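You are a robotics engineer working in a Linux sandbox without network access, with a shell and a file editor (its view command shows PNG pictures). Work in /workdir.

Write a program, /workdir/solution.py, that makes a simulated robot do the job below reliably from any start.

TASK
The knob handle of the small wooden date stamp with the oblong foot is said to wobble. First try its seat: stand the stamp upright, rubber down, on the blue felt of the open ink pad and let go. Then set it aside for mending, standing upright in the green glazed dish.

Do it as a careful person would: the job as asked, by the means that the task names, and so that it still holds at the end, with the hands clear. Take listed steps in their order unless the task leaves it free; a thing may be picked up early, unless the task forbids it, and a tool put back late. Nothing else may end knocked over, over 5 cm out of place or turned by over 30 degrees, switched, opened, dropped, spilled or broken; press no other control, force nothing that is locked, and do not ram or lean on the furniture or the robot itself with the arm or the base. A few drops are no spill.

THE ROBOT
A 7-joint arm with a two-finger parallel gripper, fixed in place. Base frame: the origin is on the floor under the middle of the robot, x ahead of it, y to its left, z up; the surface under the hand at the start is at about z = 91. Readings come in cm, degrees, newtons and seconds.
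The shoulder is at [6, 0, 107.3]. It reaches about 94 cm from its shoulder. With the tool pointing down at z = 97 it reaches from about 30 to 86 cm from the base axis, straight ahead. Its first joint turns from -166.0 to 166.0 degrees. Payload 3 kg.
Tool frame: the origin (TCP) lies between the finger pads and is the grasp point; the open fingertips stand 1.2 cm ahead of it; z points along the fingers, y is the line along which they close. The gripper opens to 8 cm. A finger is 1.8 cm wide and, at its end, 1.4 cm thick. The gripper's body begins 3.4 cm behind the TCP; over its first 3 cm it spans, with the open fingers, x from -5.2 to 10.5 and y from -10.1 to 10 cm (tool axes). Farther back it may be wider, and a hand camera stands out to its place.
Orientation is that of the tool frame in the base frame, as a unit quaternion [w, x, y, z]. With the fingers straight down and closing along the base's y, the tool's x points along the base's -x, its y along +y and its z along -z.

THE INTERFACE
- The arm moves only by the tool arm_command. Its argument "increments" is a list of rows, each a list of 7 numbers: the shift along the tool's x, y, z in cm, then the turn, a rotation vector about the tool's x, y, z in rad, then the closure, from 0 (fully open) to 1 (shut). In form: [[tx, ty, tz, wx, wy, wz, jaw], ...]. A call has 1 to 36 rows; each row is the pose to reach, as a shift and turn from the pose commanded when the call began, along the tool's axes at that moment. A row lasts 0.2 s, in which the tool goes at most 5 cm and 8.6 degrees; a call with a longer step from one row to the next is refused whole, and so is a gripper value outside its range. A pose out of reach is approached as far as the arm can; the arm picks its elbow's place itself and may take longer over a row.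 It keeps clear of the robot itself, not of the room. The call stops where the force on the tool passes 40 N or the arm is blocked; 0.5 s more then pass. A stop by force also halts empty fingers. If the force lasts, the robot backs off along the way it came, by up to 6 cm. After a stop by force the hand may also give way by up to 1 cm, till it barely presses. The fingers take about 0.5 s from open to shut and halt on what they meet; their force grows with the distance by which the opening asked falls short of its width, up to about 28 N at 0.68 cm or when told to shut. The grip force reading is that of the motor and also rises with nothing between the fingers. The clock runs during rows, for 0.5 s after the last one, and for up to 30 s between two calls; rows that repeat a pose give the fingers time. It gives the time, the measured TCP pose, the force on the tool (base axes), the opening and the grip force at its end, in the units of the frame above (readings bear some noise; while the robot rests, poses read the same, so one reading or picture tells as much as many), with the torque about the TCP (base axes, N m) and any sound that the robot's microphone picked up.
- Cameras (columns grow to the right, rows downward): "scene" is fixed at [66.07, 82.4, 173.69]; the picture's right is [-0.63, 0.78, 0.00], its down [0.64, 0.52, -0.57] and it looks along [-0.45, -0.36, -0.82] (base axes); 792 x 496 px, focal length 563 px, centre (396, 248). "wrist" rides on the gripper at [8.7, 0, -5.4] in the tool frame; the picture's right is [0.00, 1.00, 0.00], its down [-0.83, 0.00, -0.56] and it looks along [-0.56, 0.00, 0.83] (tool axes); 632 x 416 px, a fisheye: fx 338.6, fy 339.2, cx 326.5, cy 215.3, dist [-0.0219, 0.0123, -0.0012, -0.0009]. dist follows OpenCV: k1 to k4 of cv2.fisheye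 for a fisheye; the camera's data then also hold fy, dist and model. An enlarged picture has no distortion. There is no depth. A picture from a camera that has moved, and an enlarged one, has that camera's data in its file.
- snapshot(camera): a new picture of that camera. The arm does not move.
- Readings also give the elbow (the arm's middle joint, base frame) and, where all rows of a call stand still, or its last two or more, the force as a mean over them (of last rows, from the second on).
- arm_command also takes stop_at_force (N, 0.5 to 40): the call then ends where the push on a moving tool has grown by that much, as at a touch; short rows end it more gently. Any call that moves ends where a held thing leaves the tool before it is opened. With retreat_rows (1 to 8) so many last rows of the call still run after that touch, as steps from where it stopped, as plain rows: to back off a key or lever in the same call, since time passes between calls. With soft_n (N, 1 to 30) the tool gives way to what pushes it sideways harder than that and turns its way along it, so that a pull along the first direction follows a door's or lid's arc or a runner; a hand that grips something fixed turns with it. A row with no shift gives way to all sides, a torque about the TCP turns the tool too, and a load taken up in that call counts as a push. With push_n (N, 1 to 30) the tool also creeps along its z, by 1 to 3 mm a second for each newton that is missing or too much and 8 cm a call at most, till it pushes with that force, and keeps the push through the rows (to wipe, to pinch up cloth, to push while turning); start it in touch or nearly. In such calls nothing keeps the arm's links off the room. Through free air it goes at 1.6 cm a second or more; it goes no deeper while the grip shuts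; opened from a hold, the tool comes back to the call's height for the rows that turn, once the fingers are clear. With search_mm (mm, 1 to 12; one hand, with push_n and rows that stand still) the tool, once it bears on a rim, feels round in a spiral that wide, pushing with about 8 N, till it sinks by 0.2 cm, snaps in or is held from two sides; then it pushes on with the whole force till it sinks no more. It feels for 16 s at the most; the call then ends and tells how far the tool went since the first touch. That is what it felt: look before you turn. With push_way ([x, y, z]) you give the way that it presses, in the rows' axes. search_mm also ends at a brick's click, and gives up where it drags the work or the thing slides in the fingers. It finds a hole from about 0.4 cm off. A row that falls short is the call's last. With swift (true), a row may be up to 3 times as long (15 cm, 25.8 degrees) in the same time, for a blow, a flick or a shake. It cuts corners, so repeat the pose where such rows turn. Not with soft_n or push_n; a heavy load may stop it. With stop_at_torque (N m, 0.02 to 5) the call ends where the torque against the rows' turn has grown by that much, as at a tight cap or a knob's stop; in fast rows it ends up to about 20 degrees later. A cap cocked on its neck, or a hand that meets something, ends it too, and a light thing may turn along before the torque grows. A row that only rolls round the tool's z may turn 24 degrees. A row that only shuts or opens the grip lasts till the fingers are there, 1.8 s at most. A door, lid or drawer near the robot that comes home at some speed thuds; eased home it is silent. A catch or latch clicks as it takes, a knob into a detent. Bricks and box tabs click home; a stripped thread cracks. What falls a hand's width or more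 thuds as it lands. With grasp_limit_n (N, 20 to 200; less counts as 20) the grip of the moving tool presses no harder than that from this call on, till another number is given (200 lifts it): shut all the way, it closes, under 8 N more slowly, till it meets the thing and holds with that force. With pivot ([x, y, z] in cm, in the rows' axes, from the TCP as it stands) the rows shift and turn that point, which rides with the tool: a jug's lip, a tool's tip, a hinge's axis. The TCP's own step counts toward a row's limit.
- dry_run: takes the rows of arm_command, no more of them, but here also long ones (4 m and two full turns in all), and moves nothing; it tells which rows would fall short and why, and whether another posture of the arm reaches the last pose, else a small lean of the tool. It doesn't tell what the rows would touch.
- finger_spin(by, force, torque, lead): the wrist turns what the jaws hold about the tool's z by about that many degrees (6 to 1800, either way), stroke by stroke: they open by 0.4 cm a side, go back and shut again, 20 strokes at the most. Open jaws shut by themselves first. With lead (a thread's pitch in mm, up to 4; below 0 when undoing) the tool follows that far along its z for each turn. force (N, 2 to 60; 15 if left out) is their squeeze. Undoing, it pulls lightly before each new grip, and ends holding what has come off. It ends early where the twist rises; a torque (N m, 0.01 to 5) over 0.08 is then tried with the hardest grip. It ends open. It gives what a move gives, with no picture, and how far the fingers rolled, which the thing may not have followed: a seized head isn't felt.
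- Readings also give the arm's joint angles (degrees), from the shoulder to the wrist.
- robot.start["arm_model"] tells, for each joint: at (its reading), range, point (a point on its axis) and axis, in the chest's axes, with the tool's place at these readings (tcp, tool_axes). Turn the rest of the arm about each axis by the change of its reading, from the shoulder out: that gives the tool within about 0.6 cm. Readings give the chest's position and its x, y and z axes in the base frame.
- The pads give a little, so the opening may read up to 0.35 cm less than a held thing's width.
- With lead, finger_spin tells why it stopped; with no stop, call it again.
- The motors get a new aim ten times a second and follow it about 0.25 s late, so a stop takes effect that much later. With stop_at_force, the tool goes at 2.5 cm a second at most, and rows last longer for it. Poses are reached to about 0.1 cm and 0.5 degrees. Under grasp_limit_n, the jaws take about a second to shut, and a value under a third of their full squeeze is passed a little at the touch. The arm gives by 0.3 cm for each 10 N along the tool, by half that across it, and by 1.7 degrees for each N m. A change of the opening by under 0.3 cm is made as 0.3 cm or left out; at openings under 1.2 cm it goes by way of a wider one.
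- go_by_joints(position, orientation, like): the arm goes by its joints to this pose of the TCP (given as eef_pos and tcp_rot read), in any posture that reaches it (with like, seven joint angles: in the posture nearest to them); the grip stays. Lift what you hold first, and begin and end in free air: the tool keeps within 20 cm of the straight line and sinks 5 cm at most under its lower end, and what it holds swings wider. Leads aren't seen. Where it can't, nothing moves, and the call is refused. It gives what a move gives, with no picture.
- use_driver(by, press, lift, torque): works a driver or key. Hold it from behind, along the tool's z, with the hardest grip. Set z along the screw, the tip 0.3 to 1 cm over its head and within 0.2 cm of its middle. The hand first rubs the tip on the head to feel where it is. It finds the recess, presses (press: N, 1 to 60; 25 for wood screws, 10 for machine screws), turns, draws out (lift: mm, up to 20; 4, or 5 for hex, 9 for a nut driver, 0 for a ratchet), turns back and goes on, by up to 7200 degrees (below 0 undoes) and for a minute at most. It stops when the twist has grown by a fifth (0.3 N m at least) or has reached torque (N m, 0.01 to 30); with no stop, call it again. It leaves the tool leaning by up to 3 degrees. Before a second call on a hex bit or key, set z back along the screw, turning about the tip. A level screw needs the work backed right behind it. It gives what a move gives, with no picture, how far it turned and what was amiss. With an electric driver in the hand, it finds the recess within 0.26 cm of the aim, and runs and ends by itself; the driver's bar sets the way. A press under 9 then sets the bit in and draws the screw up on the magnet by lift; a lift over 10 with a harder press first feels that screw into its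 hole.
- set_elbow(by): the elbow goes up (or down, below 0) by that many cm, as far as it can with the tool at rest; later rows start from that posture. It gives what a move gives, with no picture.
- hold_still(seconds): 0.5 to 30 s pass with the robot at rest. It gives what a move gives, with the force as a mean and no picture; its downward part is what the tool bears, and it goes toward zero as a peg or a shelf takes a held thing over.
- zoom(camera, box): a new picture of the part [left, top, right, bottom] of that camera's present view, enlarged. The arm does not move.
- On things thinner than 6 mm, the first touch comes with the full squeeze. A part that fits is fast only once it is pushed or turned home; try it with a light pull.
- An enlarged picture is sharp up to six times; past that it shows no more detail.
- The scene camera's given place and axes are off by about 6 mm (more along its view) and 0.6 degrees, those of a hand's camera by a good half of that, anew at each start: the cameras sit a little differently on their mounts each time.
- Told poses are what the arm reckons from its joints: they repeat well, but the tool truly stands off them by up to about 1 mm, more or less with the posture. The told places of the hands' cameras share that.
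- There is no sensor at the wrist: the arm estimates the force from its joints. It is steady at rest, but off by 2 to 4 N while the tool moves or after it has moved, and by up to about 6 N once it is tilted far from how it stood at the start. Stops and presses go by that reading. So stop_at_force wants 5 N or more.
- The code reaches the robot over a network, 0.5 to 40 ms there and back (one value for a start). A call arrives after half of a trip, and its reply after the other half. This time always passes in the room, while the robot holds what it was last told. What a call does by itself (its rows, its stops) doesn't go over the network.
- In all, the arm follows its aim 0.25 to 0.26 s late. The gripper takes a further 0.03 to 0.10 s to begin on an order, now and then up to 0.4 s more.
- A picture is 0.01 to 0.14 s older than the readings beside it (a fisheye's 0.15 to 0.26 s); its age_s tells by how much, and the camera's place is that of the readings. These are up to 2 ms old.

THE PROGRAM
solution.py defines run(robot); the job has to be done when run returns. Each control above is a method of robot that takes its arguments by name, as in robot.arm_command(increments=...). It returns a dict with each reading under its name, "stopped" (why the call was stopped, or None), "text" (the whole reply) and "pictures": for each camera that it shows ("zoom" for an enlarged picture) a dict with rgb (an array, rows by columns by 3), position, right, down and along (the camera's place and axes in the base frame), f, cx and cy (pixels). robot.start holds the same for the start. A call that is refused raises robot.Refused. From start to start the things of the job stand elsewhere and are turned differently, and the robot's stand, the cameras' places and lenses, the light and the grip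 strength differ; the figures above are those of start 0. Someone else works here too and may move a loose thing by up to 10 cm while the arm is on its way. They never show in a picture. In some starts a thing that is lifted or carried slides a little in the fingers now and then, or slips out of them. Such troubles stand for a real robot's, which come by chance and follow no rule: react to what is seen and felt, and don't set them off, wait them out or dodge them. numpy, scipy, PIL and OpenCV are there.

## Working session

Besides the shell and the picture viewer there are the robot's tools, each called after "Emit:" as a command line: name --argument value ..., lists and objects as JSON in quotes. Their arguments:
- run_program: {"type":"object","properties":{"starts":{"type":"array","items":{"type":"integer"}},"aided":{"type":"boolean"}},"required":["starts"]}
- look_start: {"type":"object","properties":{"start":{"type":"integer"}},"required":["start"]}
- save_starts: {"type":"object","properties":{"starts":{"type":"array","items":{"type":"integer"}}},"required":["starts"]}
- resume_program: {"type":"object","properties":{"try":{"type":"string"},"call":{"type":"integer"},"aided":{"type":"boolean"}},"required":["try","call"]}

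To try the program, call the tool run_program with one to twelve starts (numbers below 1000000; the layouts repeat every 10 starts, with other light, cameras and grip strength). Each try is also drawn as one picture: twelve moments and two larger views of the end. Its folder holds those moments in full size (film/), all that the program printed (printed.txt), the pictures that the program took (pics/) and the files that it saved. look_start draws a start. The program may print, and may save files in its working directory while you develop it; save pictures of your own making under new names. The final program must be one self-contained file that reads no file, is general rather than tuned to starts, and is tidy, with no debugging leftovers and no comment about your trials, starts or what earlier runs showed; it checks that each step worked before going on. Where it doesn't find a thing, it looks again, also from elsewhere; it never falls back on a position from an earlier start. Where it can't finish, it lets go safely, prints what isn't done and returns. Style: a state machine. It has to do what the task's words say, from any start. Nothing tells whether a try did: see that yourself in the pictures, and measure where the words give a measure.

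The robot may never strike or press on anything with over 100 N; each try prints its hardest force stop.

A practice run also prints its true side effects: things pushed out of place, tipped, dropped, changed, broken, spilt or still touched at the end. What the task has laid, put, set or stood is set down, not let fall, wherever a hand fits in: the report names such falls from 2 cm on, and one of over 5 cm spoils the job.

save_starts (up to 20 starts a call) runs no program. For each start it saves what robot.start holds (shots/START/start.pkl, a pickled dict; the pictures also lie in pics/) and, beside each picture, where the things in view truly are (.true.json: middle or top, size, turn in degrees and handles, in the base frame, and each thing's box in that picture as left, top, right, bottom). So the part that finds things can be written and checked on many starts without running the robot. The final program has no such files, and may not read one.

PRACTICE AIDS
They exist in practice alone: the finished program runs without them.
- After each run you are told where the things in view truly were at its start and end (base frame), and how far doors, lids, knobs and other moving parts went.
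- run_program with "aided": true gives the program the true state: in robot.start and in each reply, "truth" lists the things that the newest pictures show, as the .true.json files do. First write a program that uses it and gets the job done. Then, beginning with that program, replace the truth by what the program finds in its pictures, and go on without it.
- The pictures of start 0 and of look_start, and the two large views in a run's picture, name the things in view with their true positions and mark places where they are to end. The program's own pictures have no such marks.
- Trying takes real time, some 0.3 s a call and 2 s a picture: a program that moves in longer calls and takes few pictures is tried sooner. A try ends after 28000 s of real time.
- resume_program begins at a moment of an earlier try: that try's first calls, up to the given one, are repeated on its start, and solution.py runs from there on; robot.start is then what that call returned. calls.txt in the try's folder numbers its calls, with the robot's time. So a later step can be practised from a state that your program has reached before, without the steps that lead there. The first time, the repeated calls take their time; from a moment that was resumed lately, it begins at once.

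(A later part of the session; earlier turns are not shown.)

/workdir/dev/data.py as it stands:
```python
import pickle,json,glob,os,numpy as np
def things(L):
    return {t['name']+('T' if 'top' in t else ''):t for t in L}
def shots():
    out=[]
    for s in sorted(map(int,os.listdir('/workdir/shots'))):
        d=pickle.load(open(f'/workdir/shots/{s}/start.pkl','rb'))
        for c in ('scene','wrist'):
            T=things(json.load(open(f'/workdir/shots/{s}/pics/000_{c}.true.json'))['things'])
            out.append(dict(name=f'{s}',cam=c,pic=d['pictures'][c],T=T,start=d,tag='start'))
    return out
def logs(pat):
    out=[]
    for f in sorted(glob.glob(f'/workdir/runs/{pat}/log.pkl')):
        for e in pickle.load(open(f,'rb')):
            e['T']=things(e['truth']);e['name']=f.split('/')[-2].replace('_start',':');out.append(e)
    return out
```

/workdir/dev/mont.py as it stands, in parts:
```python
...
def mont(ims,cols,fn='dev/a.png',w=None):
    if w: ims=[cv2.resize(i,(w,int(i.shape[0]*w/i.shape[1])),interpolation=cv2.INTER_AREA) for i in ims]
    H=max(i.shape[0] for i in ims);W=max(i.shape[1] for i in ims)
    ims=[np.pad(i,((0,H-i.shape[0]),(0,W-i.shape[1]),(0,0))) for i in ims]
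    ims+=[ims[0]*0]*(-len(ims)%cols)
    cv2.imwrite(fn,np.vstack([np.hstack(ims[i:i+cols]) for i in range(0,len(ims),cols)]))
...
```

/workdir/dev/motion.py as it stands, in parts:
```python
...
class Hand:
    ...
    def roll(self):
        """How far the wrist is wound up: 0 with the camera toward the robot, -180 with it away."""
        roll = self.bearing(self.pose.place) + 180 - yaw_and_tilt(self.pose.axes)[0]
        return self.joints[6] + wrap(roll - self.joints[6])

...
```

View /workdir/dev/a.png

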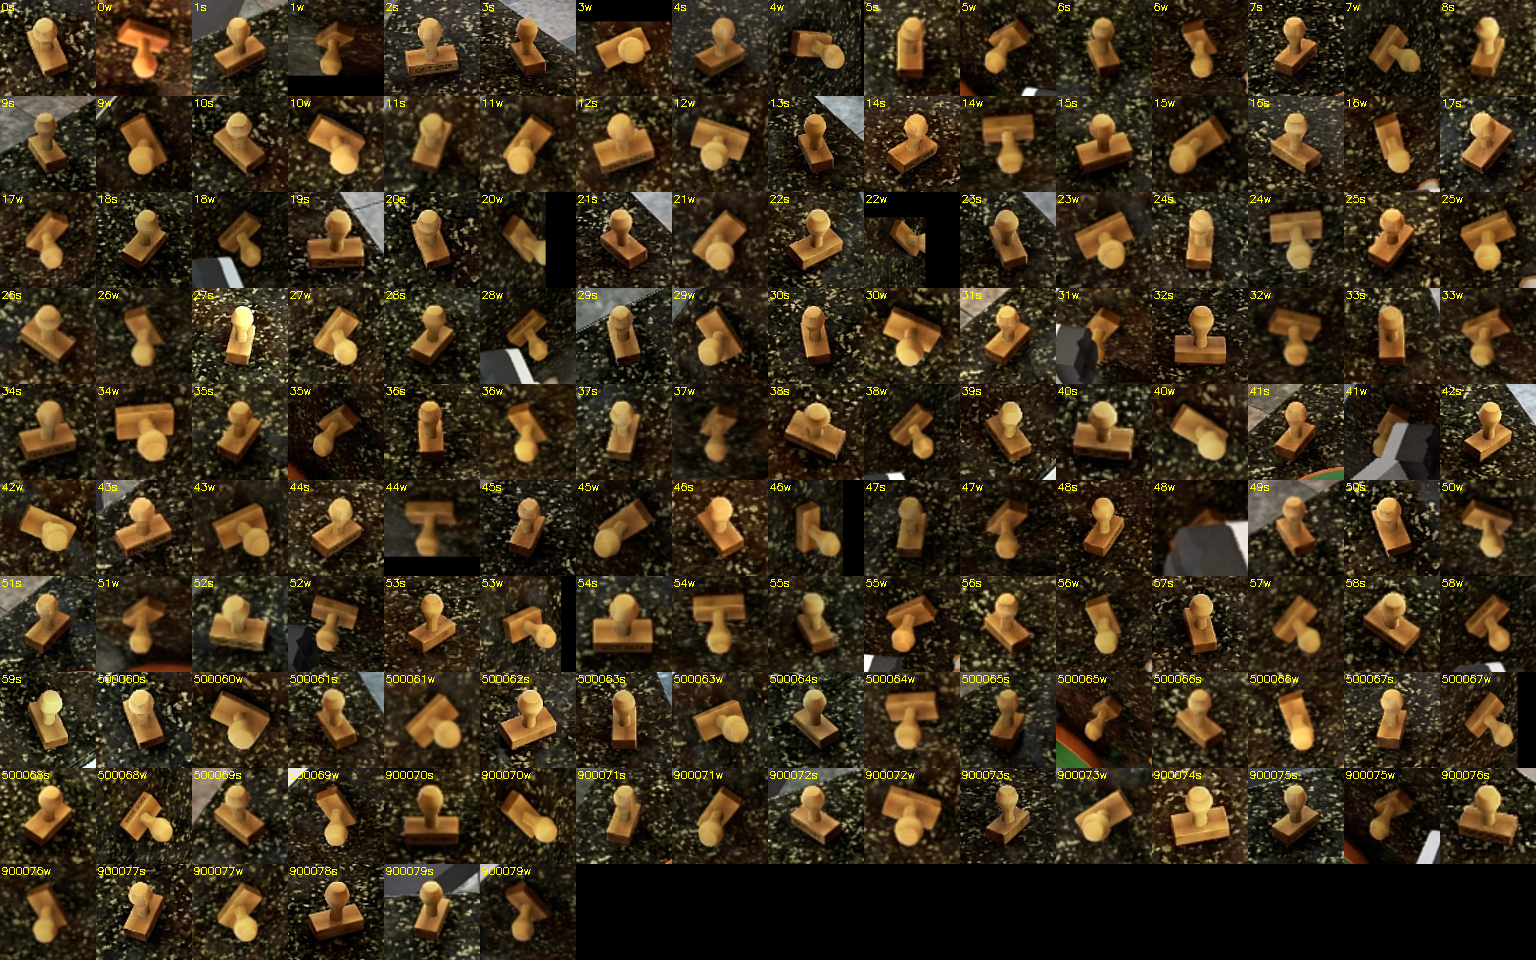

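```bash
cd /workdir; cat > dev/p0_head.py <<'E'
"""Stands the date stamp on the felt of the ink pad, lets go, and then stands it in the green dish.

Lengths are in cm and angles in degrees, all in the base frame.
"""
from enum import Enum, auto
from itertools import product
from typing import NamedTuple

import cv2
import numpy as np
from scipy.optimize import least_squares, minimize
from scipy.spatial.transform import Rotation

# The things of the job.
COUNTER = 91.0
FELT_TOP, FELT_HALF = COUNTER + 1.4, np.array([4.8, 2.9])
PAD_TOP, PAD_HALF = COUNTER + 1.6, np.array([5.5, 10.8])  # covers the lid on either side of the felt
DISH_FLOOR, DISH_RIM, GLAZE_RADIUS = COUNTER + 0.7, COUNTER + 6.2, 10.6
DISH_SECTION = ([5.0, 7.5, 9.3, 10.5, 11.6, 11.7], [0.7, 2.0, 4.0, 6.2, 6.2, 0.0])  # radius, height
CLUTTER_TOP = COUNTER + 3.2

# The stamp in its own frame: origin under the rubber, x along the foot, z up the handle.
FOOT_HALF, RUBBER_TOP, FOOT_TOP = np.array([3.0, 1.5]), 0.3, 1.85
HANDLE_SECTION = [(FOOT_TOP, 0.8), (3.4, 0.7), (5.55, 1.42), (6.55, 1.1), (6.95, 0.5)]  # height, radius
KNOB = np.array([0.0, 0.0, 5.5])
MIDDLE = np.array([0.0, 0.0, 2.8])


# ---------------------------------------------------------------- geometry

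UP = np.array([0.0, 0.0, 1.0])
FINGERS_DOWN = np.diag([1.0, -1.0, -1.0])


def turn(vector):
    return Rotation.from_rotvec(vector, degrees=True).as_matrix()


def spin(yaw):
    return turn(UP * yaw)


def twist_of(axes):
    return Rotation.from_matrix(axes).as_rotvec(degrees=True)


def wrap(angle, period=360.0):
    return (angle + period / 2) % period - period / 2


def heading(vector):
    return float(np.degrees(np.arctan2(vector[1], vector[0])))


def unit(vector):
    return vector / np.maximum(np.linalg.norm(vector, axis=-1, keepdims=True), 1e-9)


def apart(a, b):
    """Distance seen from above."""
    return np.linalg.norm((np.asarray(a) - b)[..., :2], axis=-1)


def tool_axes(yaw, lean=0.0):
    """Fingers down with the camera on the side `yaw`; a lean above 0 lifts the camera's side."""
    return spin(yaw) @ FINGERS_DOWN @ turn([0, lean, 0])


def yaw_and_tilt(axes):
    """Splits a tool orientation into a turn about the vertical and a tilt in the tool's axes."""
    _, _, z, w = Rotation.from_matrix(axes @ FINGERS_DOWN).as_quat()
    yaw = wrap(np.degrees(2 * np.arctan2(z, w)))
    return yaw, twist_of(tool_axes(yaw).T @ axes)


class Pose(NamedTuple):
    place: np.ndarray
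    axes: np.ndarray

    @property
    def yaw(self):
        return heading(self.axes[:, 0])

    @property
    def tilt(self):
        return float(np.degrees(np.arccos(np.clip(self.axes[2, 2], -1, 1))))

    def outer(self, points):
        return points @ self.axes.T + self.place

    def inner(self, points):
        return (points - self.place) @ self.axes

    def then(self, other):
        """`other`, which is given in this pose's frame, in the outer frame."""
        return Pose(self.outer(other.place), self.axes @ other.axes)

    def inverse(self):
        return Pose(-self.place @ self.axes, self.axes.T)

    def raised(self, by):
        return Pose(self.place + UP * by, self.axes)

    def at_least(self, height):
        return self.raised(max(0.0, height - self.place[2]))
E
cat > dev/p1_vision.py <<'E'


# ---------------------------------------------------------------- pictures

def ramp(value, zero, one):
    return np.clip((value - zero) / (one - zero), 0, 1)


def disc(size):
    return cv2.getStructuringElement(cv2.MORPH_ELLIPSE, (size, size))


def woodiness(rgb):
    """How strongly each pixel has the yellow-brown of the stamp; 0 for other hues."""
    hue, saturation, _ = cv2.split(cv2.cvtColor(rgb / np.float32(255), cv2.COLOR_RGB2HSV))
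    red, green, blue = cv2.split(rgb)
    bleached = ramp(red, 200, 245)
    return (np.sqrt(np.maximum(green - blue - 6, 0) / 80) * ramp(hue, 17, 23)
            * ramp(hue - 18 * bleached, 52, 44) * ramp(saturation + 0.2 * bleached, 0.36, 0.5))


class View:
    """A picture with its camera, pinhole or fisheye."""

    def __init__(self, picture):
        self.rgb = cv2.GaussianBlur(np.asarray(picture["rgb"], np.float32), (0, 0), 0.7)
        self.camera = Pose(np.array(picture["position"]),
                           np.column_stack([picture[k] for k in ("right", "down", "along")]))
        self.focal = np.array([picture["f"], picture.get("fy", picture["f"])])
        self.centre = np.array([picture["cx"], picture["cy"]])
        self.fisheye = picture.get("model") == "fisheye"
        self.angles = np.linspace(0, 1.5, 600)
        if self.fisheye:
            self.radii = self.angles * np.polyval([*picture["dist"][::-1], 1], self.angles ** 2)
        else:
            self.radii = np.tan(self.angles)

    def pixels(self, points):
        seen = self.camera.inner(points)
        angle = np.arctan2(np.hypot(seen[..., 0], seen[..., 1]), seen[..., 2])
        radius = np.interp(angle, self.angles, self.radii, right=99)
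        return unit(seen[..., :2]) * radius[..., None] * self.focal + self.centre

    def rays(self, pixels):
        flat = (pixels - self.centre) / self.focal
        angle = np.interp(np.linalg.norm(flat, axis=-1), self.radii, self.angles)[..., None]
        return np.concatenate([unit(flat) * np.sin(angle), np.cos(angle)], -1) @ self.camera.axes.T

    def on_level(self, pixels, height):
        """Where the pixels' rays meet a level plane; far away for rays that do not."""
        rays = self.rays(pixels)
        return self.camera.place + rays * (self.camera.place[2] - height) / np.maximum(-rays[..., 2:], 1e-3)

    def shows(self, points):
        pixels = self.pixels(points)
        return ((pixels > 1) & (pixels < np.array(self.rgb.shape[1::-1]) - 2)).all(-1)

    def colours(self, grid):
        return cv2.remap(self.rgb, self.pixels(grid).astype(np.float32), None, cv2.INTER_LINEAR)


def outlines(mask, least=40):
    found = cv2.findContours(mask.astype(np.uint8), cv2.RETR_EXTERNAL, cv2.CHAIN_APPROX_NONE)[0]
    return [line[:, 0] for line in found if cv2.contourArea(line) >= least]


def find_felt(view):
    """The pose of the blue felt's top, or None unless it shows at its full length and width."""
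    red, green, blue = cv2.split(view.rgb)
    excess = blue - np.maximum(red, green)
    mask = cv2.morphologyEx(((excess > 0.2 * blue) & (excess > 14)).astype(np.uint8), cv2.MORPH_OPEN, disc(3))
    pieces = [view.on_level(line, FELT_TOP)[:, :2].astype(np.float32) for line in outlines(mask)]
    pieces = [p for p in pieces if np.linalg.norm(p, axis=1).max() < 125 and np.ptp(p, axis=0).max() < 13]
    best, least = None, 1.0 if view.fisheye else 1.6
    for piece in pieces:
        joined = np.vstack([p for p in pieces if apart(p.mean(0), piece.mean(0)) < 9])
        for points in (piece, joined):
            middle, size, yaw = cv2.minAreaRect(points)
            misfit = np.abs(np.sort(size)[::-1] - 2 * FELT_HALF).max()
            if misfit < least and cv2.contourArea(cv2.convexHull(points)) > 0.75 * size[0] * size[1]:
                best = Pose(np.array([*middle, FELT_TOP]), spin(yaw + 90 * (size[1] > size[0])))
                least = misfit
    return best


def find_dish(view):
    """The pose of the dish's floor, from the circle where the green glaze meets the clay rim, or None."""
    red, green, blue = cv2.split(view.rgb)
    mask = (green > 1.08 * red) & (green > 1.15 * blue) & (green - np.minimum(red, blue) > 14)
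    mask = cv2.morphologyEx(mask.astype(np.uint8), cv2.MORPH_OPEN, disc(5))
    clay = cv2.dilate(((red > 1.2 * green) & (red > 1.4 * blue) & (red > 55)).astype(np.uint8), disc(9))
    edge = np.vstack([line[clay[line[:, 1], line[:, 0]] > 0] for line in outlines(mask, 300)] + [np.zeros((0, 2))])
    points = view.on_level(edge, DISH_RIM)[:, :2]
    points = points[np.linalg.norm(points, axis=1) < 130]
    if len(points) < 30:
        return None
    points = points[np.unique(np.round(points / 0.4), axis=0, return_index=True)[1]]
    a, b = points[np.random.default_rng(0).integers(len(points), size=(2, 1200))]
    rise = np.sqrt(np.maximum(GLAZE_RADIUS ** 2 - apart(a, b) ** 2 / 4, 0))
    centres = (a + b) / 2 + unit(b - a)[:, ::-1] * [1, -1] * rise[:, None]
    centre = centres[(np.abs(apart(points, centres[:, None]) - GLAZE_RADIUS) < 0.35).sum(1).argmax()]
    rim = points[np.abs(apart(points, centre) - GLAZE_RADIUS) < 0.6]
    if len(rim) < 10:
        return None
    centre = least_squares(lambda c: np.r_[apart(rim, c[:2]) - c[2], 2 * (c[2] - GLAZE_RADIUS)],
                           [*centre, GLAZE_RADIUS], loss="soft_l1", f_scale=0.15).x[:2]
    sectors = {int(heading(p - centre) // 10) for p in rim}
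    inside = np.array([[*(centre + offset), DISH_RIM] for offset in product(range(-6, 7, 2), repeat=2)])
    pixels = view.pixels(inside[view.shows(inside)]).astype(int)
    if len(sectors) < 13 or mask[pixels[:, 1], pixels[:, 0]].sum() < 0.4 * max(len(pixels), 10):
        return None
    return Pose(np.array([*centre, DISH_FLOOR]), np.eye(3))


def find_wood(view, around, extent):
    """The middles of all wood-coloured things of about the stamp's size near a place."""
    cell = 0.25
    steps = np.arange(-extent, extent, cell)
    grid = np.stack(np.broadcast_arrays(around[0] + steps, around[1] + steps[:, None], COUNTER + MIDDLE[2]), -1)
    wood = woodiness(view.colours(grid))
    wood[apart(grid, view.camera.place) > 3 * (view.camera.place[2] - COUNTER)] = 0
    wood = cv2.morphologyEx(cv2.GaussianBlur(wood, (0, 0), 0.7), cv2.MORPH_OPEN, disc(5))
    strong = wood > np.maximum(0.3, 0.55 * cv2.dilate(wood, np.ones((25, 25), np.uint8)))
    count, labels = cv2.connectedComponents(cv2.morphologyEx(strong.astype(np.uint8), cv2.MORPH_CLOSE, disc(5)))
    blobs = [labels == label for label in range(1, count)]
    return [grid[blob].mean(0) for blob in blobs if 6 < blob.sum() * cell ** 2 < 110 and wood[blob].max() > 0.45]


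# ---------------------------------------------------------------- the stamp's model in pictures

FOOT_CORNERS = np.array(list(product(FOOT_HALF[0] * np.array([-1, 1]), FOOT_HALF[1] * np.array([-1, 1]),
                                     (RUBBER_TOP, FOOT_TOP))))
FOOT_FACES = [[0, 1, 3, 2], [4, 5, 7, 6], [0, 1, 5, 4], [2, 3, 7, 6], [0, 2, 6, 4], [1, 3, 7, 5]]
HANDLE_RINGS = np.array([[radius * np.cos(a), radius * np.sin(a), height]
                         for height, radius in HANDLE_SECTION for a in np.arange(14) * np.pi / 7])
STAMP_POINTS = np.vstack([FOOT_CORNERS, HANDLE_RINGS])
STAMP_HULL = np.vstack([STAMP_POINTS, FOOT_CORNERS[::2] * [0.95, 0.9, 0]])
RUBBER_FACE, NECK_AREA, KNOB_AREA = 5, 7, 8


class Patch:
    """A small undistorted cut of a view around one place, to compare with poses of the stamp."""

    SIZE, WIDTH = 144, 14.0

    def __init__(self, view, place, hidden=()):
        along = unit(place - view.camera.place)
        right = unit(np.cross(view.camera.axes[:, 1], along))
        self.camera = Pose(view.camera.place, np.column_stack([right, np.cross(along, right), along]))
        self.focal = self.SIZE / self.WIDTH * np.linalg.norm(place - view.camera.place)
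        steps = (np.arange(self.SIZE) - self.SIZE / 2) / self.focal
        grid = self.camera.outer(np.stack(np.broadcast_arrays(steps, steps[:, None], 1.0), -1))
        wood = cv2.morphologyEx(woodiness(view.colours(grid)), cv2.MORPH_CLOSE, disc(3))
        self.wood = cv2.morphologyEx(wood, cv2.MORPH_OPEN, disc(7))
        usable = view.shows(grid).astype(np.uint8)
        for corners in hidden:
            cv2.fillConvexPoly(usable, cv2.convexHull(self.pixels(corners)), 0, shift=4)
        self.usable = usable > 0
        self.values = self.wood[self.usable].astype(float)

    def pixels(self, points):
        seen = self.camera.inner(points)
        return ((seen[:, :2] / np.maximum(seen[:, 2:], 1) * self.focal + self.SIZE / 2) * 16).astype(np.int32)

    def draw(self, stamp):
        """Numbers the pixels by the part of the stamp that they show; 0 is the background."""
        pixels = self.pixels(stamp.outer(STAMP_POINTS))
        eye = stamp.inner(self.camera.place)
        facing = np.column_stack([eye < FOOT_CORNERS[0], eye > FOOT_CORNERS[-1]]).ravel()
        foot = [(face + 1, pixels[FOOT_FACES[face]]) for face in np.flatnonzero(facing)]
        handle = [(NECK_AREA, cv2.convexHull(pixels[8:36])), (KNOB_AREA, cv2.convexHull(pixels[22:]))]
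        labels = np.zeros((self.SIZE, self.SIZE), np.uint8)
        for label, polygon in foot + handle if facing[5] else handle + foot:
            cv2.fillConvexPoly(labels, polygon, int(label), shift=4)
        return labels

    @staticmethod
    def explained(labels, values):
        """The share of the values' spread that a shade for each part explains."""
        counts = np.bincount(labels, minlength=9)
        means = np.bincount(labels, values, minlength=9) / np.maximum(counts, 1)
        shades = np.maximum(means, 0.3 * means.max())
        shades[KNOB_AREA] = max(means[KNOB_AREA], 0.6 * means.max())
        shades[0], shades[RUBBER_FACE] = min(means[0], 0.25 * means.max()), 0
        squares = values @ values
        rest = squares - counts @ (shades * (2 * means - shades))
        return 1 - rest / max(squares - values.sum() ** 2 / max(len(values), 1), 1.0) if squares > 20 else 0.0

    def score(self, stamp):
        return self.explained(self.draw(stamp)[self.usable], self.values)

    def match(self, stamp):
        """As `score`, but blind to whatever else lies in the patch."""
        labels = self.draw(stamp)
        near = (cv2.dilate(labels, disc(19)) > 0) & self.usable
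        return self.explained(labels[near], self.wood[near].astype(float))


def fit_stamp(patches, stamp, free, effort=1.0, about=MIDDLE, cost=None):
    """Moves a pose to where it fits best. Each row of `free` is a step [shift, turn] that it may take."""
    pivot = stamp.outer(about)

    def moved(amounts):
        change = amounts @ free
        axes = turn(change[3:]) @ stamp.axes
        return Pose(pivot + change[:3] - axes @ about, axes)

    def badness(amounts):
        pose = moved(amounts)
        return (cost(pose) if cost else 0.0) - np.mean([patch.score(pose) for patch in patches])

    amounts = np.zeros(len(free))
    for size in (1.0, 0.4, -0.2)[:int(np.ceil(effort * 3))]:
        result = minimize(badness, amounts, method="Nelder-Mead", options={
            "initial_simplex": amounts + size * np.eye(len(free) + 1, len(free), -1),
            "maxfev": 45 * len(free), "xatol": 0.02, "fatol": 2e-4})
        amounts = result.x
    return moved(amounts), -result.fun


ANY_WAY = np.diag([0.6, 0.6, 0.6, 12.0, 12.0, 12.0])
ON_A_LEVEL = ANY_WAY[[0, 1, 5]]
RESTING_WAYS = ([spin(yaw) for yaw in range(0, 180, 20)]
                + [spin(yaw) @ turn(tip) for tip in ([91, 0, 0], [0, 113, 0], [60, 0, 0]) for yaw in range(0, 360, 20)])


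def search_stamp(patches, place, keep=6):
    """The pose near a place, standing or lying, that fits best, and how well it matches."""
    guesses = [Pose(place - axes @ MIDDLE, axes) for axes in RESTING_WAYS]
    scores = np.array([np.mean([patch.score(guess) for patch in patches]) for guess in guesses])
    chosen = {int(scores[:9].argmax()), *np.argsort(-scores)[:keep].tolist()}
    free = ANY_WAY if len(patches) > 1 else ON_A_LEVEL
    rough = max((fit_stamp(patches, guesses[i], free, 0.3) for i in chosen), key=lambda fit: fit[1])[0]
    stamp = fit_stamp(patches, rough, free)[0] if len(patches) > 1 else rough
    return stamp, min(patch.match(stamp) for patch in patches)
E
cat > dev/t_vis.py <<'E'
import sys,time;sys.path.insert(0,'dev')
exec(open('dev/p0_head.py').read()+open('dev/p1_vision.py').read())
from data import *;from mont import *
D=shots()+logs('006*')
for nm,fn,key in (('felt',find_felt,'ink padT'),('dish',find_dish,'quince bowlT')):
  for cam in ('scene','wrist'):
    E=[];miss=[];bad=[];t0=time.time();n=0
    for e in D:
        if e['cam']!=cam: continue
        v=View(e['pic']);r=fn(v);t=e['T'].get(key);n+=1
        if r is None:
            if t and v.shows(np.array(t['top'])) and (cam=='scene' or apart(t['top'],v.camera.place)<30): miss.append(e['name']+e['tag'])
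            continue
        if not t: bad.append(e['name']+e['tag']+'?');continue
        d=apart(r.place,t['top']);y=wrap(r.yaw-t['yaw'],180) if nm=='felt' else 0
        if d>(3 if cam=='scene' else .8) or abs(y)>6: bad.append((e['name']+e['tag'],round(d,1),round(y)))
        E.append((d,abs(y)))
    E=np.array(E);print(nm,cam,len(E),'med',np.median(E,0).round(2),'max',E.max(0).round(2),'t',round((time.time()-t0)/n,3));print('  miss',miss);print('  bad',bad)
E
python dev/t_vis.py
```

```text
felt scene 123 med [1.08 0.35] max [5.09 2.18] t 0.002
  miss ['5start', '006:1lost', '006:4over_felt', '006:5over_felt', '006:5left_felt', '006:5hover', '006:5left_dish']
  bad [('41start', np.float64(5.1), 2), ('900075start', np.float64(3.2), 1)]
felt wrist 71 med [0.34 0.26] max [1.7  2.05] t 0.001
  miss ['41start', '900076start', '006:3held', '006:4held', '006:8hover', '006:8held', '006:8over_felt', '006:8low_felt', '006:8touch_felt', '006:8left_felt', '006:8down', '006:9low_felt']
  bad [('29start', np.float64(1.7), 0), ('34start', np.float64(1.0), 0), ('42start', np.float64(1.0), -1), ('47start', np.float64(1.0), 1), ('006:8hover', np.float64(0.9), -1), ('006:8held', np.float64(1.1), 0), ('006:9lost', np.float64(0.9), 0)]
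dish scene 131 med [0.92 0.  ] max [3.37 0.  ] t 0.015
  miss []
  bad [('39start', np.float64(3.4), 0)]
dish wrist 96 med [0.55 0.  ] max [2.61 0.  ] t 0.006
  miss ['006:0touch_dish', '006:1down', '006:4over_dish', '006:4touch_dish', '006:6touch_dish', '006:8hover', '006:8touch_dish']
  bad [('2start', np.float64(2.0), 0), ('7start', np.float64(1.0), 0), ('12start', np.float64(1.1), 0), ('13start', np.float64(1.6), 0), ('14start', np.float64(1.8), 0), ('15start', np.float64(1.1), 0), ('17start', np.float64(0.8), 0), ('18start', np.float64(1.1), 0), ('21start', np.float64(1.5), 0), ('22start', np.float64(1.9), 0), ('26start', np.float64(1.0), 0), ('35start', np.float64(1.0), 0), ('36start', np.float64(1.1), 0), ('41start', np.float64(2.4), 0), ('42start', np.float64(1.7), 0), ('51start', np.float64(0.8), 0), ('54start', np.float64(0.9), 0), ('57start', np.float64(1.3), 0), ('500060start', np.float64(1.3), 0), ('500068start', np.float64(1.0), 0), ('900070start', np.float64(1.1), 0), ('900072start', np.float64(1.6), 0), ('900073start', np.float64(1.8), 0), ('900074start', np.float64(1.0), 0), ('900078start', np.float64(0.8), 0), ('006:2hover', np.float64(1.9), 0), ('006:4held', np.float64(1.0), 0), ('006:5held', np.float64(0.8), 0), ('006:6held', np.float64(2.6), 0)]
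```

```bash
cd /workdir; cat > dev/t_vis2.py <<'E'
import sys,time;sys.path.insert(0,'dev')
exec(open('dev/p0_head.py').read()+open('dev/p1_vision.py').read())
from data import *;from mont import *
D=shots()+logs('006*')
ims=[]
for cam,k in [('scene','5start'),('scene','41start'),('scene','006:5over_felt'),('wrist','006:4over_dish'),('wrist','006:0touch_dish'),('wrist','006:6held'),('wrist','006:3held'),('wrist','006:8hover'),('wrist','006:0over_dish')]:
    e=[e for e in D if e['cam']==cam and e['name']+e['tag']==k][0];v=View(e['pic'])
    red,green,blue=cv2.split(v.rgb);im=e['pic']['rgb'].copy()
    ex=blue-np.maximum(red,green)
    for m,c in (((ex>.2*blue)&(ex>14),(255,255,255)),((green > 1.08 * red) & (green > 1.15 * blue) & (green - np.minimum(red, blue) > 14),(255,0,255))):
        m=cv2.morphologyEx(m.astype(np.uint8),cv2.MORPH_OPEN,disc(5));cv2.drawContours(im,cv2.findContours(m,1,1)[0],-1,c,1)
    t=e['T'].get('quince bowlT')
    if t:
        a=np.linspace(0,6.28,60);P=np.c_[t['top'][0]+10.6*np.cos(a),t['top'][1]+10.6*np.sin(a),a*0+DISH_RIM]
        for p in v.pixels(P): cv2.circle(im,(int(p[0]),int(p[1])),1,(0,255,255),-1)
    if cam=='scene':
        c=v.pixels(np.array(e['T']['ink padT']['top'])).astype(int);im=cv2.resize(im[max(c[1]-50,0):c[1]+50,c[0]-76:c[0]+76],(632,416),interpolation=0)
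    ims.append(lab(im,k))
mont(ims,3,w=530)
# rim radius against assumed height
for e in D:
    if e['cam']=='wrist' and e['tag'] in('left_dish',):
        v=View(e['pic']);red,green,blue=cv2.split(v.rgb)
        m=cv2.morphologyEx(((green > 1.08 * red) & (green > 1.15 * blue)).astype(np.uint8),cv2.MORPH_OPEN,disc(5))
        l=max(outlines(m),key=len);c=e['T']['quince bowlT']['top']
        p=v.on_level(l,DISH_RIM);r=apart(p,c);u=(p-c)[:,:2]@v.camera.axes[:2,0];w=(p-c)[:,:2]@unit(v.camera.axes[:2,1])
        print(e['name'],[np.median(r[s]).round(2) for s in (u>9,u<-9,w>9,(w<-5)&(r>9.5))])
E
python dev/t_vis2.py 2>&1 | grep -v -i warn
```

```text
006:0 [np.float64(10.0), np.float64(10.22), np.float64(9.67), np.float64(10.34)]
006:3 [np.float64(10.29), np.float64(10.24), np.float64(10.06), np.float64(10.12)]
006:4 [np.float64(10.25), np.float64(10.05), np.float64(10.18), np.float64(10.08)]
006:5 [np.float64(10.51), np.float64(10.65), np.float64(10.79), np.float64(10.4)]
006:6 [np.float64(9.75), np.float64(10.06), np.float64(9.57), np.float64(9.94)]
006:8 [np.float64(9.66), np.float64(10.46), np.float64(9.95), np.float64(9.97)]
```

View /workdir/dev/a.png

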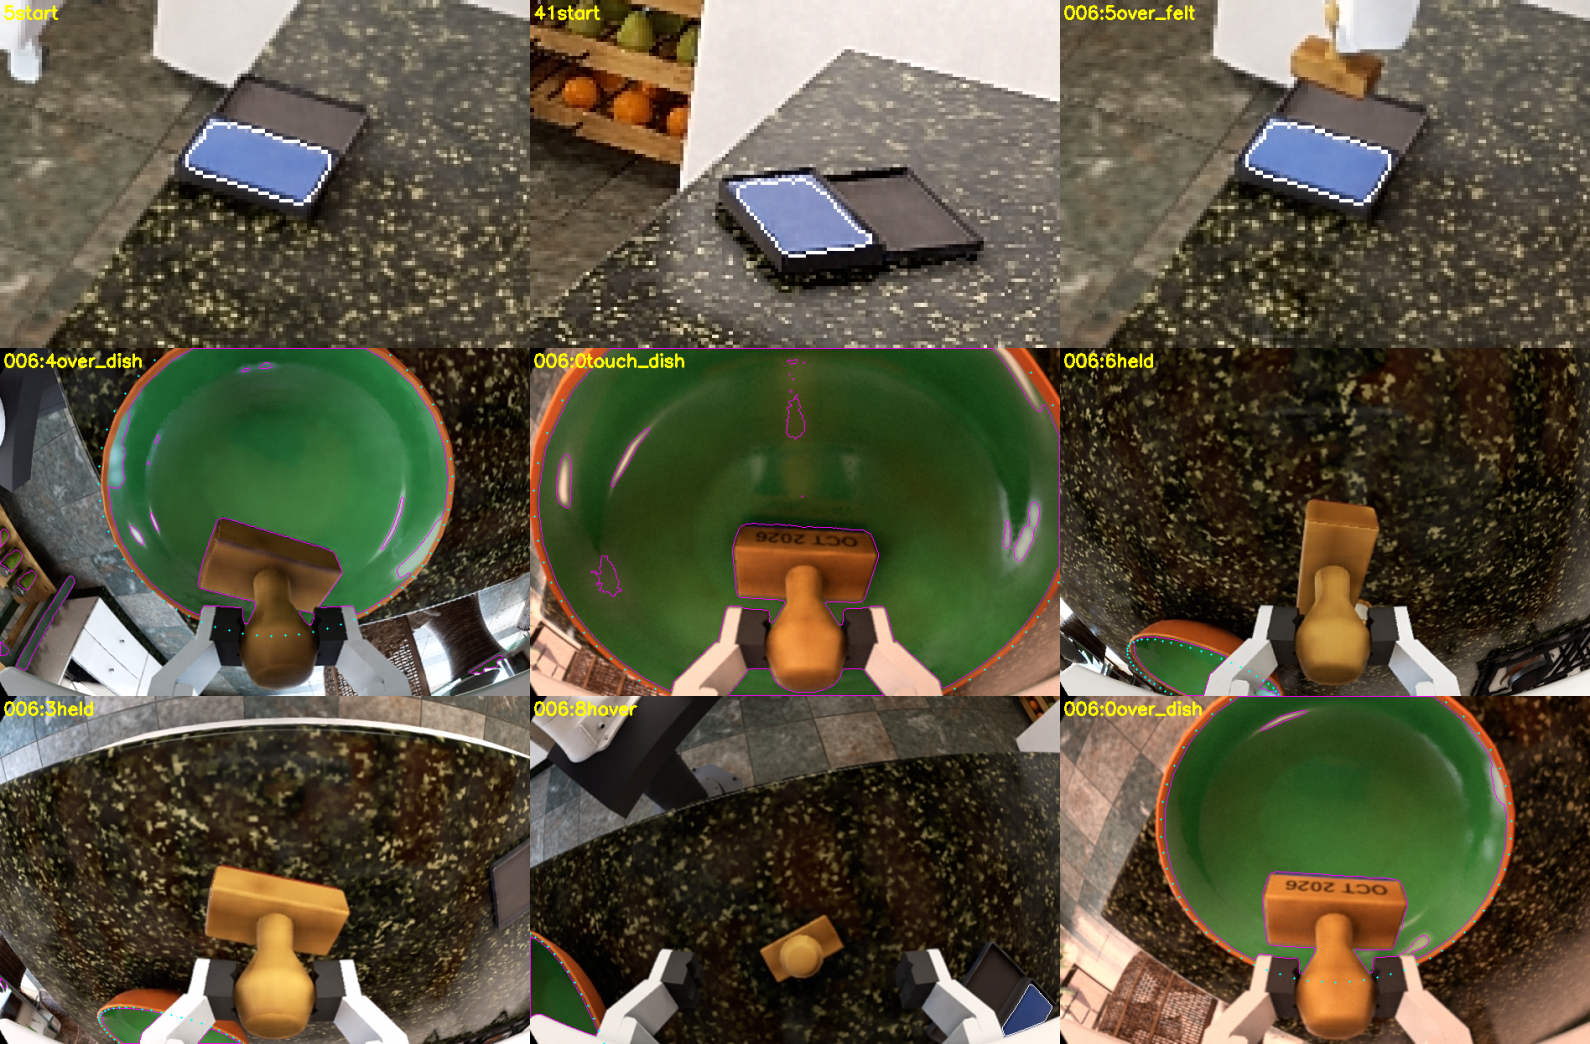

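```bash
cd /workdir; sed -i 's/COUNTER + 6.2, 10.6/COUNTER + 6.2, 10.15/' dev/p0_head.py; cat > dev/t_vis3.py <<'E'
import sys,time;sys.path.insert(0,'dev')
exec(open('dev/p0_head.py').read()+open('dev/p1_vision.py').read())
from data import *;from mont import *
np.set_printoptions(precision=2,suppress=True,linewidth=150)
S=shots()
e=[e for e in S if e['name']=='5'][0];v=View(e['pic']);red,green,blue=cv2.split(v.rgb);ex=blue-np.maximum(red,green)
for l in outlines((ex>.2*blue)&(ex>14)):print(cv2.minAreaRect(v.on_level(l,FELT_TOP)[:,:2].astype(np.float32)))
rank=[];t0=time.time()
for e in S:
    if e['cam']!='scene':continue
    v=View(e['pic']);C=[c for c in find_wood(v,np.array([6,0]),100) if 25<apart(c,[6,0,0])<97];t=np.array(e['T']['date stamp']['centre'])
    sc=[search_stamp([Patch(v,c)],c,1)[1] for c in C];d=[apart(c,t) for c in C];i=int(np.argmin(d))
    o=[s for k,s in enumerate(sc) if k!=i];rank.append((len(C),d[i],sc[i],max(o+[0])))
    if d[i]>3 or sc[i]<max(o+[0])+.05: print(e['name'],np.array(rank[-1]),C[int(np.argmax(sc))])
rank=np.array(rank);print(np.percentile(rank,[0,10,50,90,100],axis=0),(time.time()-t0)/80)
E
python dev/t_vis3.py
```

```text
((44.57585906982422, 50.20447540283203), (10.41952133178711, 7.484127521514893), 0.5067314505577087)
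8 [4.   1.07 0.77 0.73] [16.15 63.42 93.8 ]
21 [3.   1.98 0.83 0.8 ] [33.63 34.7  93.8 ]
30 [6.   1.24 0.88 0.91] [ 39.81 -71.08  93.8 ]
35 [3.   0.31 0.83 0.9 ] [-67.5   23.27  93.8 ]
39 [3.   2.77 0.79 0.76] [17.05 41.32 93.8 ]
500065 [4.   0.45 0.8  0.76] [51.3   9.03 93.8 ]
500068 [4.   0.69 0.83 0.81] [14.34 63.8  93.8 ]
900070 [6.   1.31 0.69 0.84] [  6.4  -35.97  93.8 ]
[[2.   0.02 0.69 0.48]
 [2.   0.42 0.77 0.57]
 [3.   1.07 0.82 0.68]
 [5.1  1.89 0.87 0.76]
 [9.   2.77 0.89 0.91]] 0.2215210646390915
```

```bash
cd /workdir; cat > dev/t_vis4.py <<'E'
import sys,time;sys.path.insert(0,'dev')
exec(open('dev/p0_head.py').read()+open('dev/p1_vision.py').read())
from data import *;from mont import *
np.set_printoptions(precision=2,suppress=True,linewidth=150)
def show(p,v,st,txt):
    steps = (np.arange(p.SIZE) - p.SIZE / 2) / p.focal
    grid = p.camera.outer(np.stack(np.broadcast_arrays(steps, steps[:, None], 1.0), -1))
    a=v.colours(grid).clip(0,255).astype(np.uint8)[:,:,::-1].copy();l=p.draw(st)
    edge=(l!=np.roll(l,1,0))|(l!=np.roll(l,1,1));a[edge]=(255,255,0)
    b=cv2.cvtColor((p.wood*200).clip(0,255).astype(np.uint8),cv2.COLOR_GRAY2BGR);b[~p.usable]=(80,0,0)
    cv2.putText(b,txt,(1,10),0,.35,(0,255,255),1);return np.hstack([a,b])
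if __name__=='__main__':
  ims=[];R={}
  for e in logs('006*'):
    t=e['T'].get('date stamp')
    if e['cam']!='wrist' or not t or t['tilt']>0 or e['jaw']>0 or e['tag'] not in('hover','down','left_dish'):continue
    v=View(e['pic']);tr=Pose(np.array(t['centre'])-[0,0,3.5],spin(t['yaw']))
    if apart(tr.place,e['pose'][0])>2:continue
    p=Patch(v,tr.outer(MIDDLE));st,sc=fit_stamp([p],Pose(tr.place+[.4,-.4,0],spin(t['yaw']+10)),ON_A_LEVEL)
    yaw=yaw_and_tilt(e['pose'][1])[0];err=(st.place-tr.place)@spin(yaw)
    R.setdefault(e['name'],[]).append(f"{e['tag'][0]}{err[:2]}{wrap(st.yaw-tr.yaw):.0f} {p.match(st):.2f}")
    ims.append(show(p,v,st,e['name']+e['tag']))
  for k in R:print(k,*R[k])
  mont(ims[:30],5)
E
python dev/t_vis4.py
```

```text
006:0 h[-0.12  0.09]-1 0.76 d[-0.15  0.12]-1 0.61 h[-0.04  0.06]-1 0.80 d[-0.16 -0.  ]0 0.81 l[0.21 0.15]0 0.93
006:1 h[0.02 0.39]-1 0.88 d[0.31 0.38]-2 0.82 h[-0.02  0.32]2 0.85 d[-0.07  0.38]-0 0.80
006:3 h[-0.02  0.02]-1 0.90 d[-0.1   0.06]-0 0.86 h[-0.02  0.05]-3 0.90 d[-0.23  0.11]-0 0.86 l[0.02 0.03]-1 0.90
006:4 h[-0.16  0.13]-2 0.91 d[-0.17  0.05]-1 0.79 h[-0.01 -0.03]0 0.86 d[-0.21 -0.03]-5 0.78 l[-0.1  -0.22]1 0.83
006:5 h[-0.32  0.08]-0 0.90 d[-0.4   0.07]-1 0.89 h[-0.55  0.07]2 0.87 d[-0.78 -0.  ]1 0.88 l[-0.35  0.07]1 0.95
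006:6 h[ 0.1  -0.05]-1 0.89 d[-0.02  0.01]-0 0.76 h[-0.02 -0.01]1 0.80 d[0.21 0.03]1 0.78 l[0.1  0.21]2 0.81
006:7 h[0.47 0.07]-0 0.91 d[0.52 0.06]1 0.86 h[0.51 0.01]1 0.90 d[0.18 0.04]0 0.90
006:8 h[0.15 0.43]0 0.92 d[0.16 0.33]1 0.90 h[-0.06  0.41]1 0.91 d[-0.16  0.32]1 0.86 l[0.04 0.4 ]-0 0.91
006:9 h[ 0.21 -0.09]-0 0.90 d[ 0.06 -0.11]-1 0.88
```

View /workdir/dev/a.png

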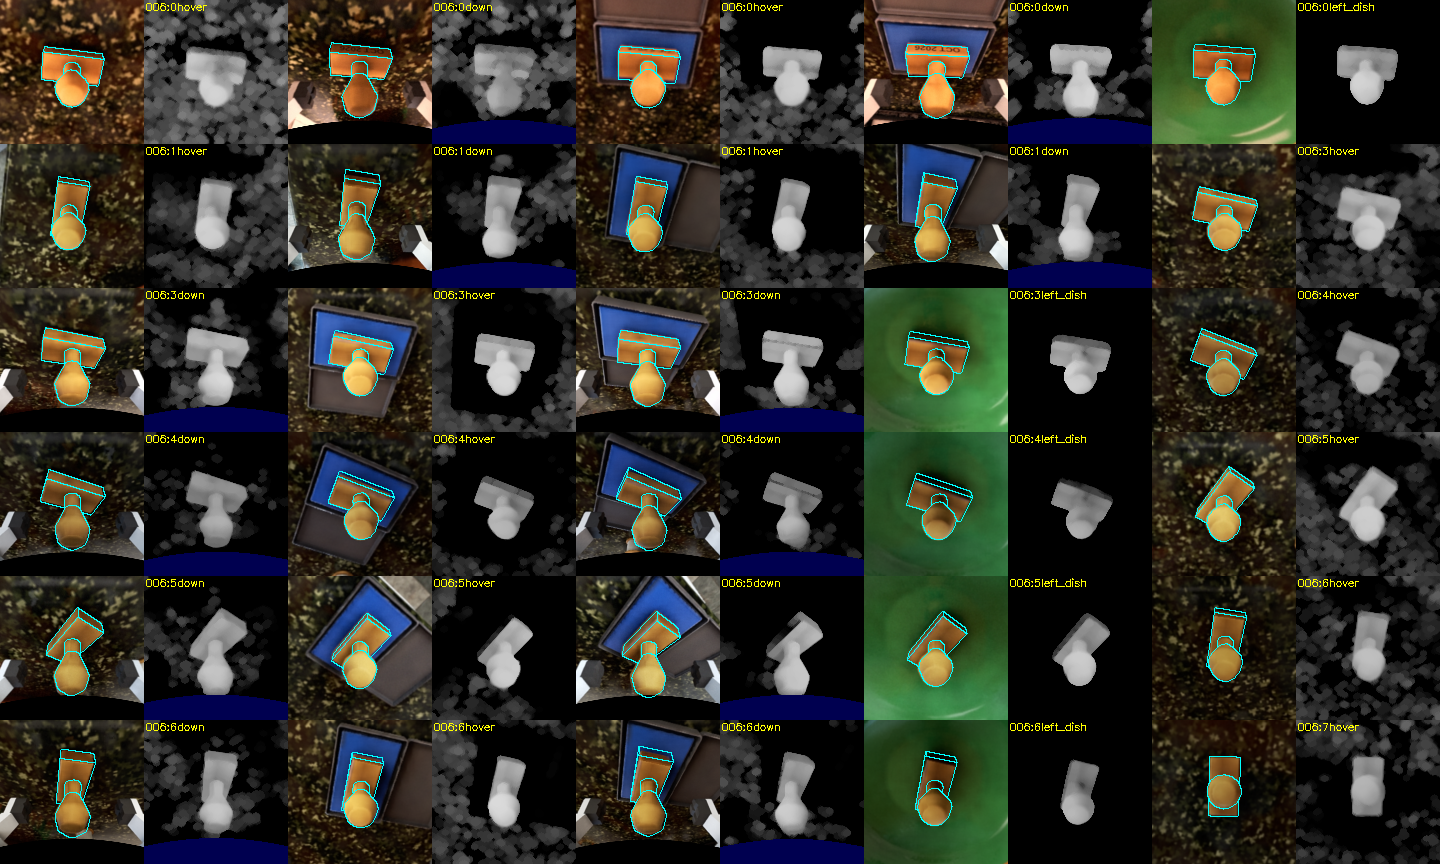

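```bash
cd /workdir; cat > dev/t_wb.py <<'E'
import sys,time;sys.path.insert(0,'dev')
exec(open('dev/p0_head.py').read()+open('dev/p1_vision.py').read())
from data import *;from mont import *
np.set_printoptions(precision=2,suppress=True,linewidth=170)
def white(rgb):
    px=rgb.reshape(-1,3);lo,hi=px.min(1),px.max(1)
    px=px[(hi<250)&(lo>0.6*hi)];px=px[px.min(1)>=np.percentile(px.min(1),85)]
    return np.median(px/px[:,1:2],0)
R={'scene':[],'wrist':[]};N={'scene':[],'wrist':[]}
for e in shots()+logs('006*'):
    t=e['T'].get('date stamp')
    if not t or 'box' not in t or t['tilt']>5: continue
    v=View(e['pic']);l,tp,r,b=t['box'];c=v.rgb[max(tp,0):b,max(l,0):r]
    if c.size<900 or b>v.rgb.shape[0]+20 or r>v.rgb.shape[1] or l<0 or tp<0: continue
    w=cv2.erode(woodiness(c),disc(3));px=c[w>np.percentile(w,75)]
    if len(px)<20:continue
    g=white(v.rgb[int(.83*416):] if v.fisheye else v.rgb);o=[]
    for k in (0,.5,1):
        h=cv2.cvtColor((px/g**k/255)[None].astype(np.float32),cv2.COLOR_RGB2HSV)[0];o+=list(np.median(h[:,:2],0))
    R[e['cam']].append([g[0],g[2],*o]);N[e['cam']].append(e['name']+e['tag'])
for k in R:
    a=np.array(R[k]);print(k,len(a));print(np.percentile(a,[0,2,10,50,90,98,100],axis=0));print([N[k][i] for i in np.argsort(a[:,6])[[0,1,2,-2,-1]]])
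E
python dev/t_wb.py
```

```text
scene 80
[[ 0.91  0.95 29.    0.5  29.98  0.51 30.29  0.53]
 [ 0.93  0.95 30.07  0.55 30.38  0.56 30.48  0.56]
 [ 0.98  0.98 31.71  0.58 31.83  0.59 31.65  0.59]
 [ 1.    1.01 34.25  0.63 34.41  0.62 34.51  0.63]
 [ 1.04  1.03 37.24  0.67 37.39  0.66 37.53  0.66]
 [ 1.06  1.04 40.26  0.69 39.34  0.69 39.31  0.69]
 [ 1.07  1.06 46.42  0.72 45.12  0.72 43.82  0.73]]
['13start', '500064start', '900075start', '900074start', '27start']
wrist 68
[[ 0.96  0.9  28.04  0.56 29.38  0.58 29.95  0.58]
 [ 0.96  0.96 29.41  0.57 30.77  0.58 30.82  0.59]
 [ 0.98  0.97 32.04  0.6  32.15  0.61 32.27  0.6 ]
 [ 1.    1.   35.7   0.65 35.81  0.65 35.81  0.64]
 [ 1.02  1.03 38.85  0.71 38.29  0.7  38.21  0.71]
 [ 1.06  1.05 40.81  0.73 40.25  0.73 40.23  0.73]
 [ 1.23  1.06 41.06  0.78 40.66  0.77 40.27  0.76]]
['48start', '31start', '900075start', '42start', '27start']
```

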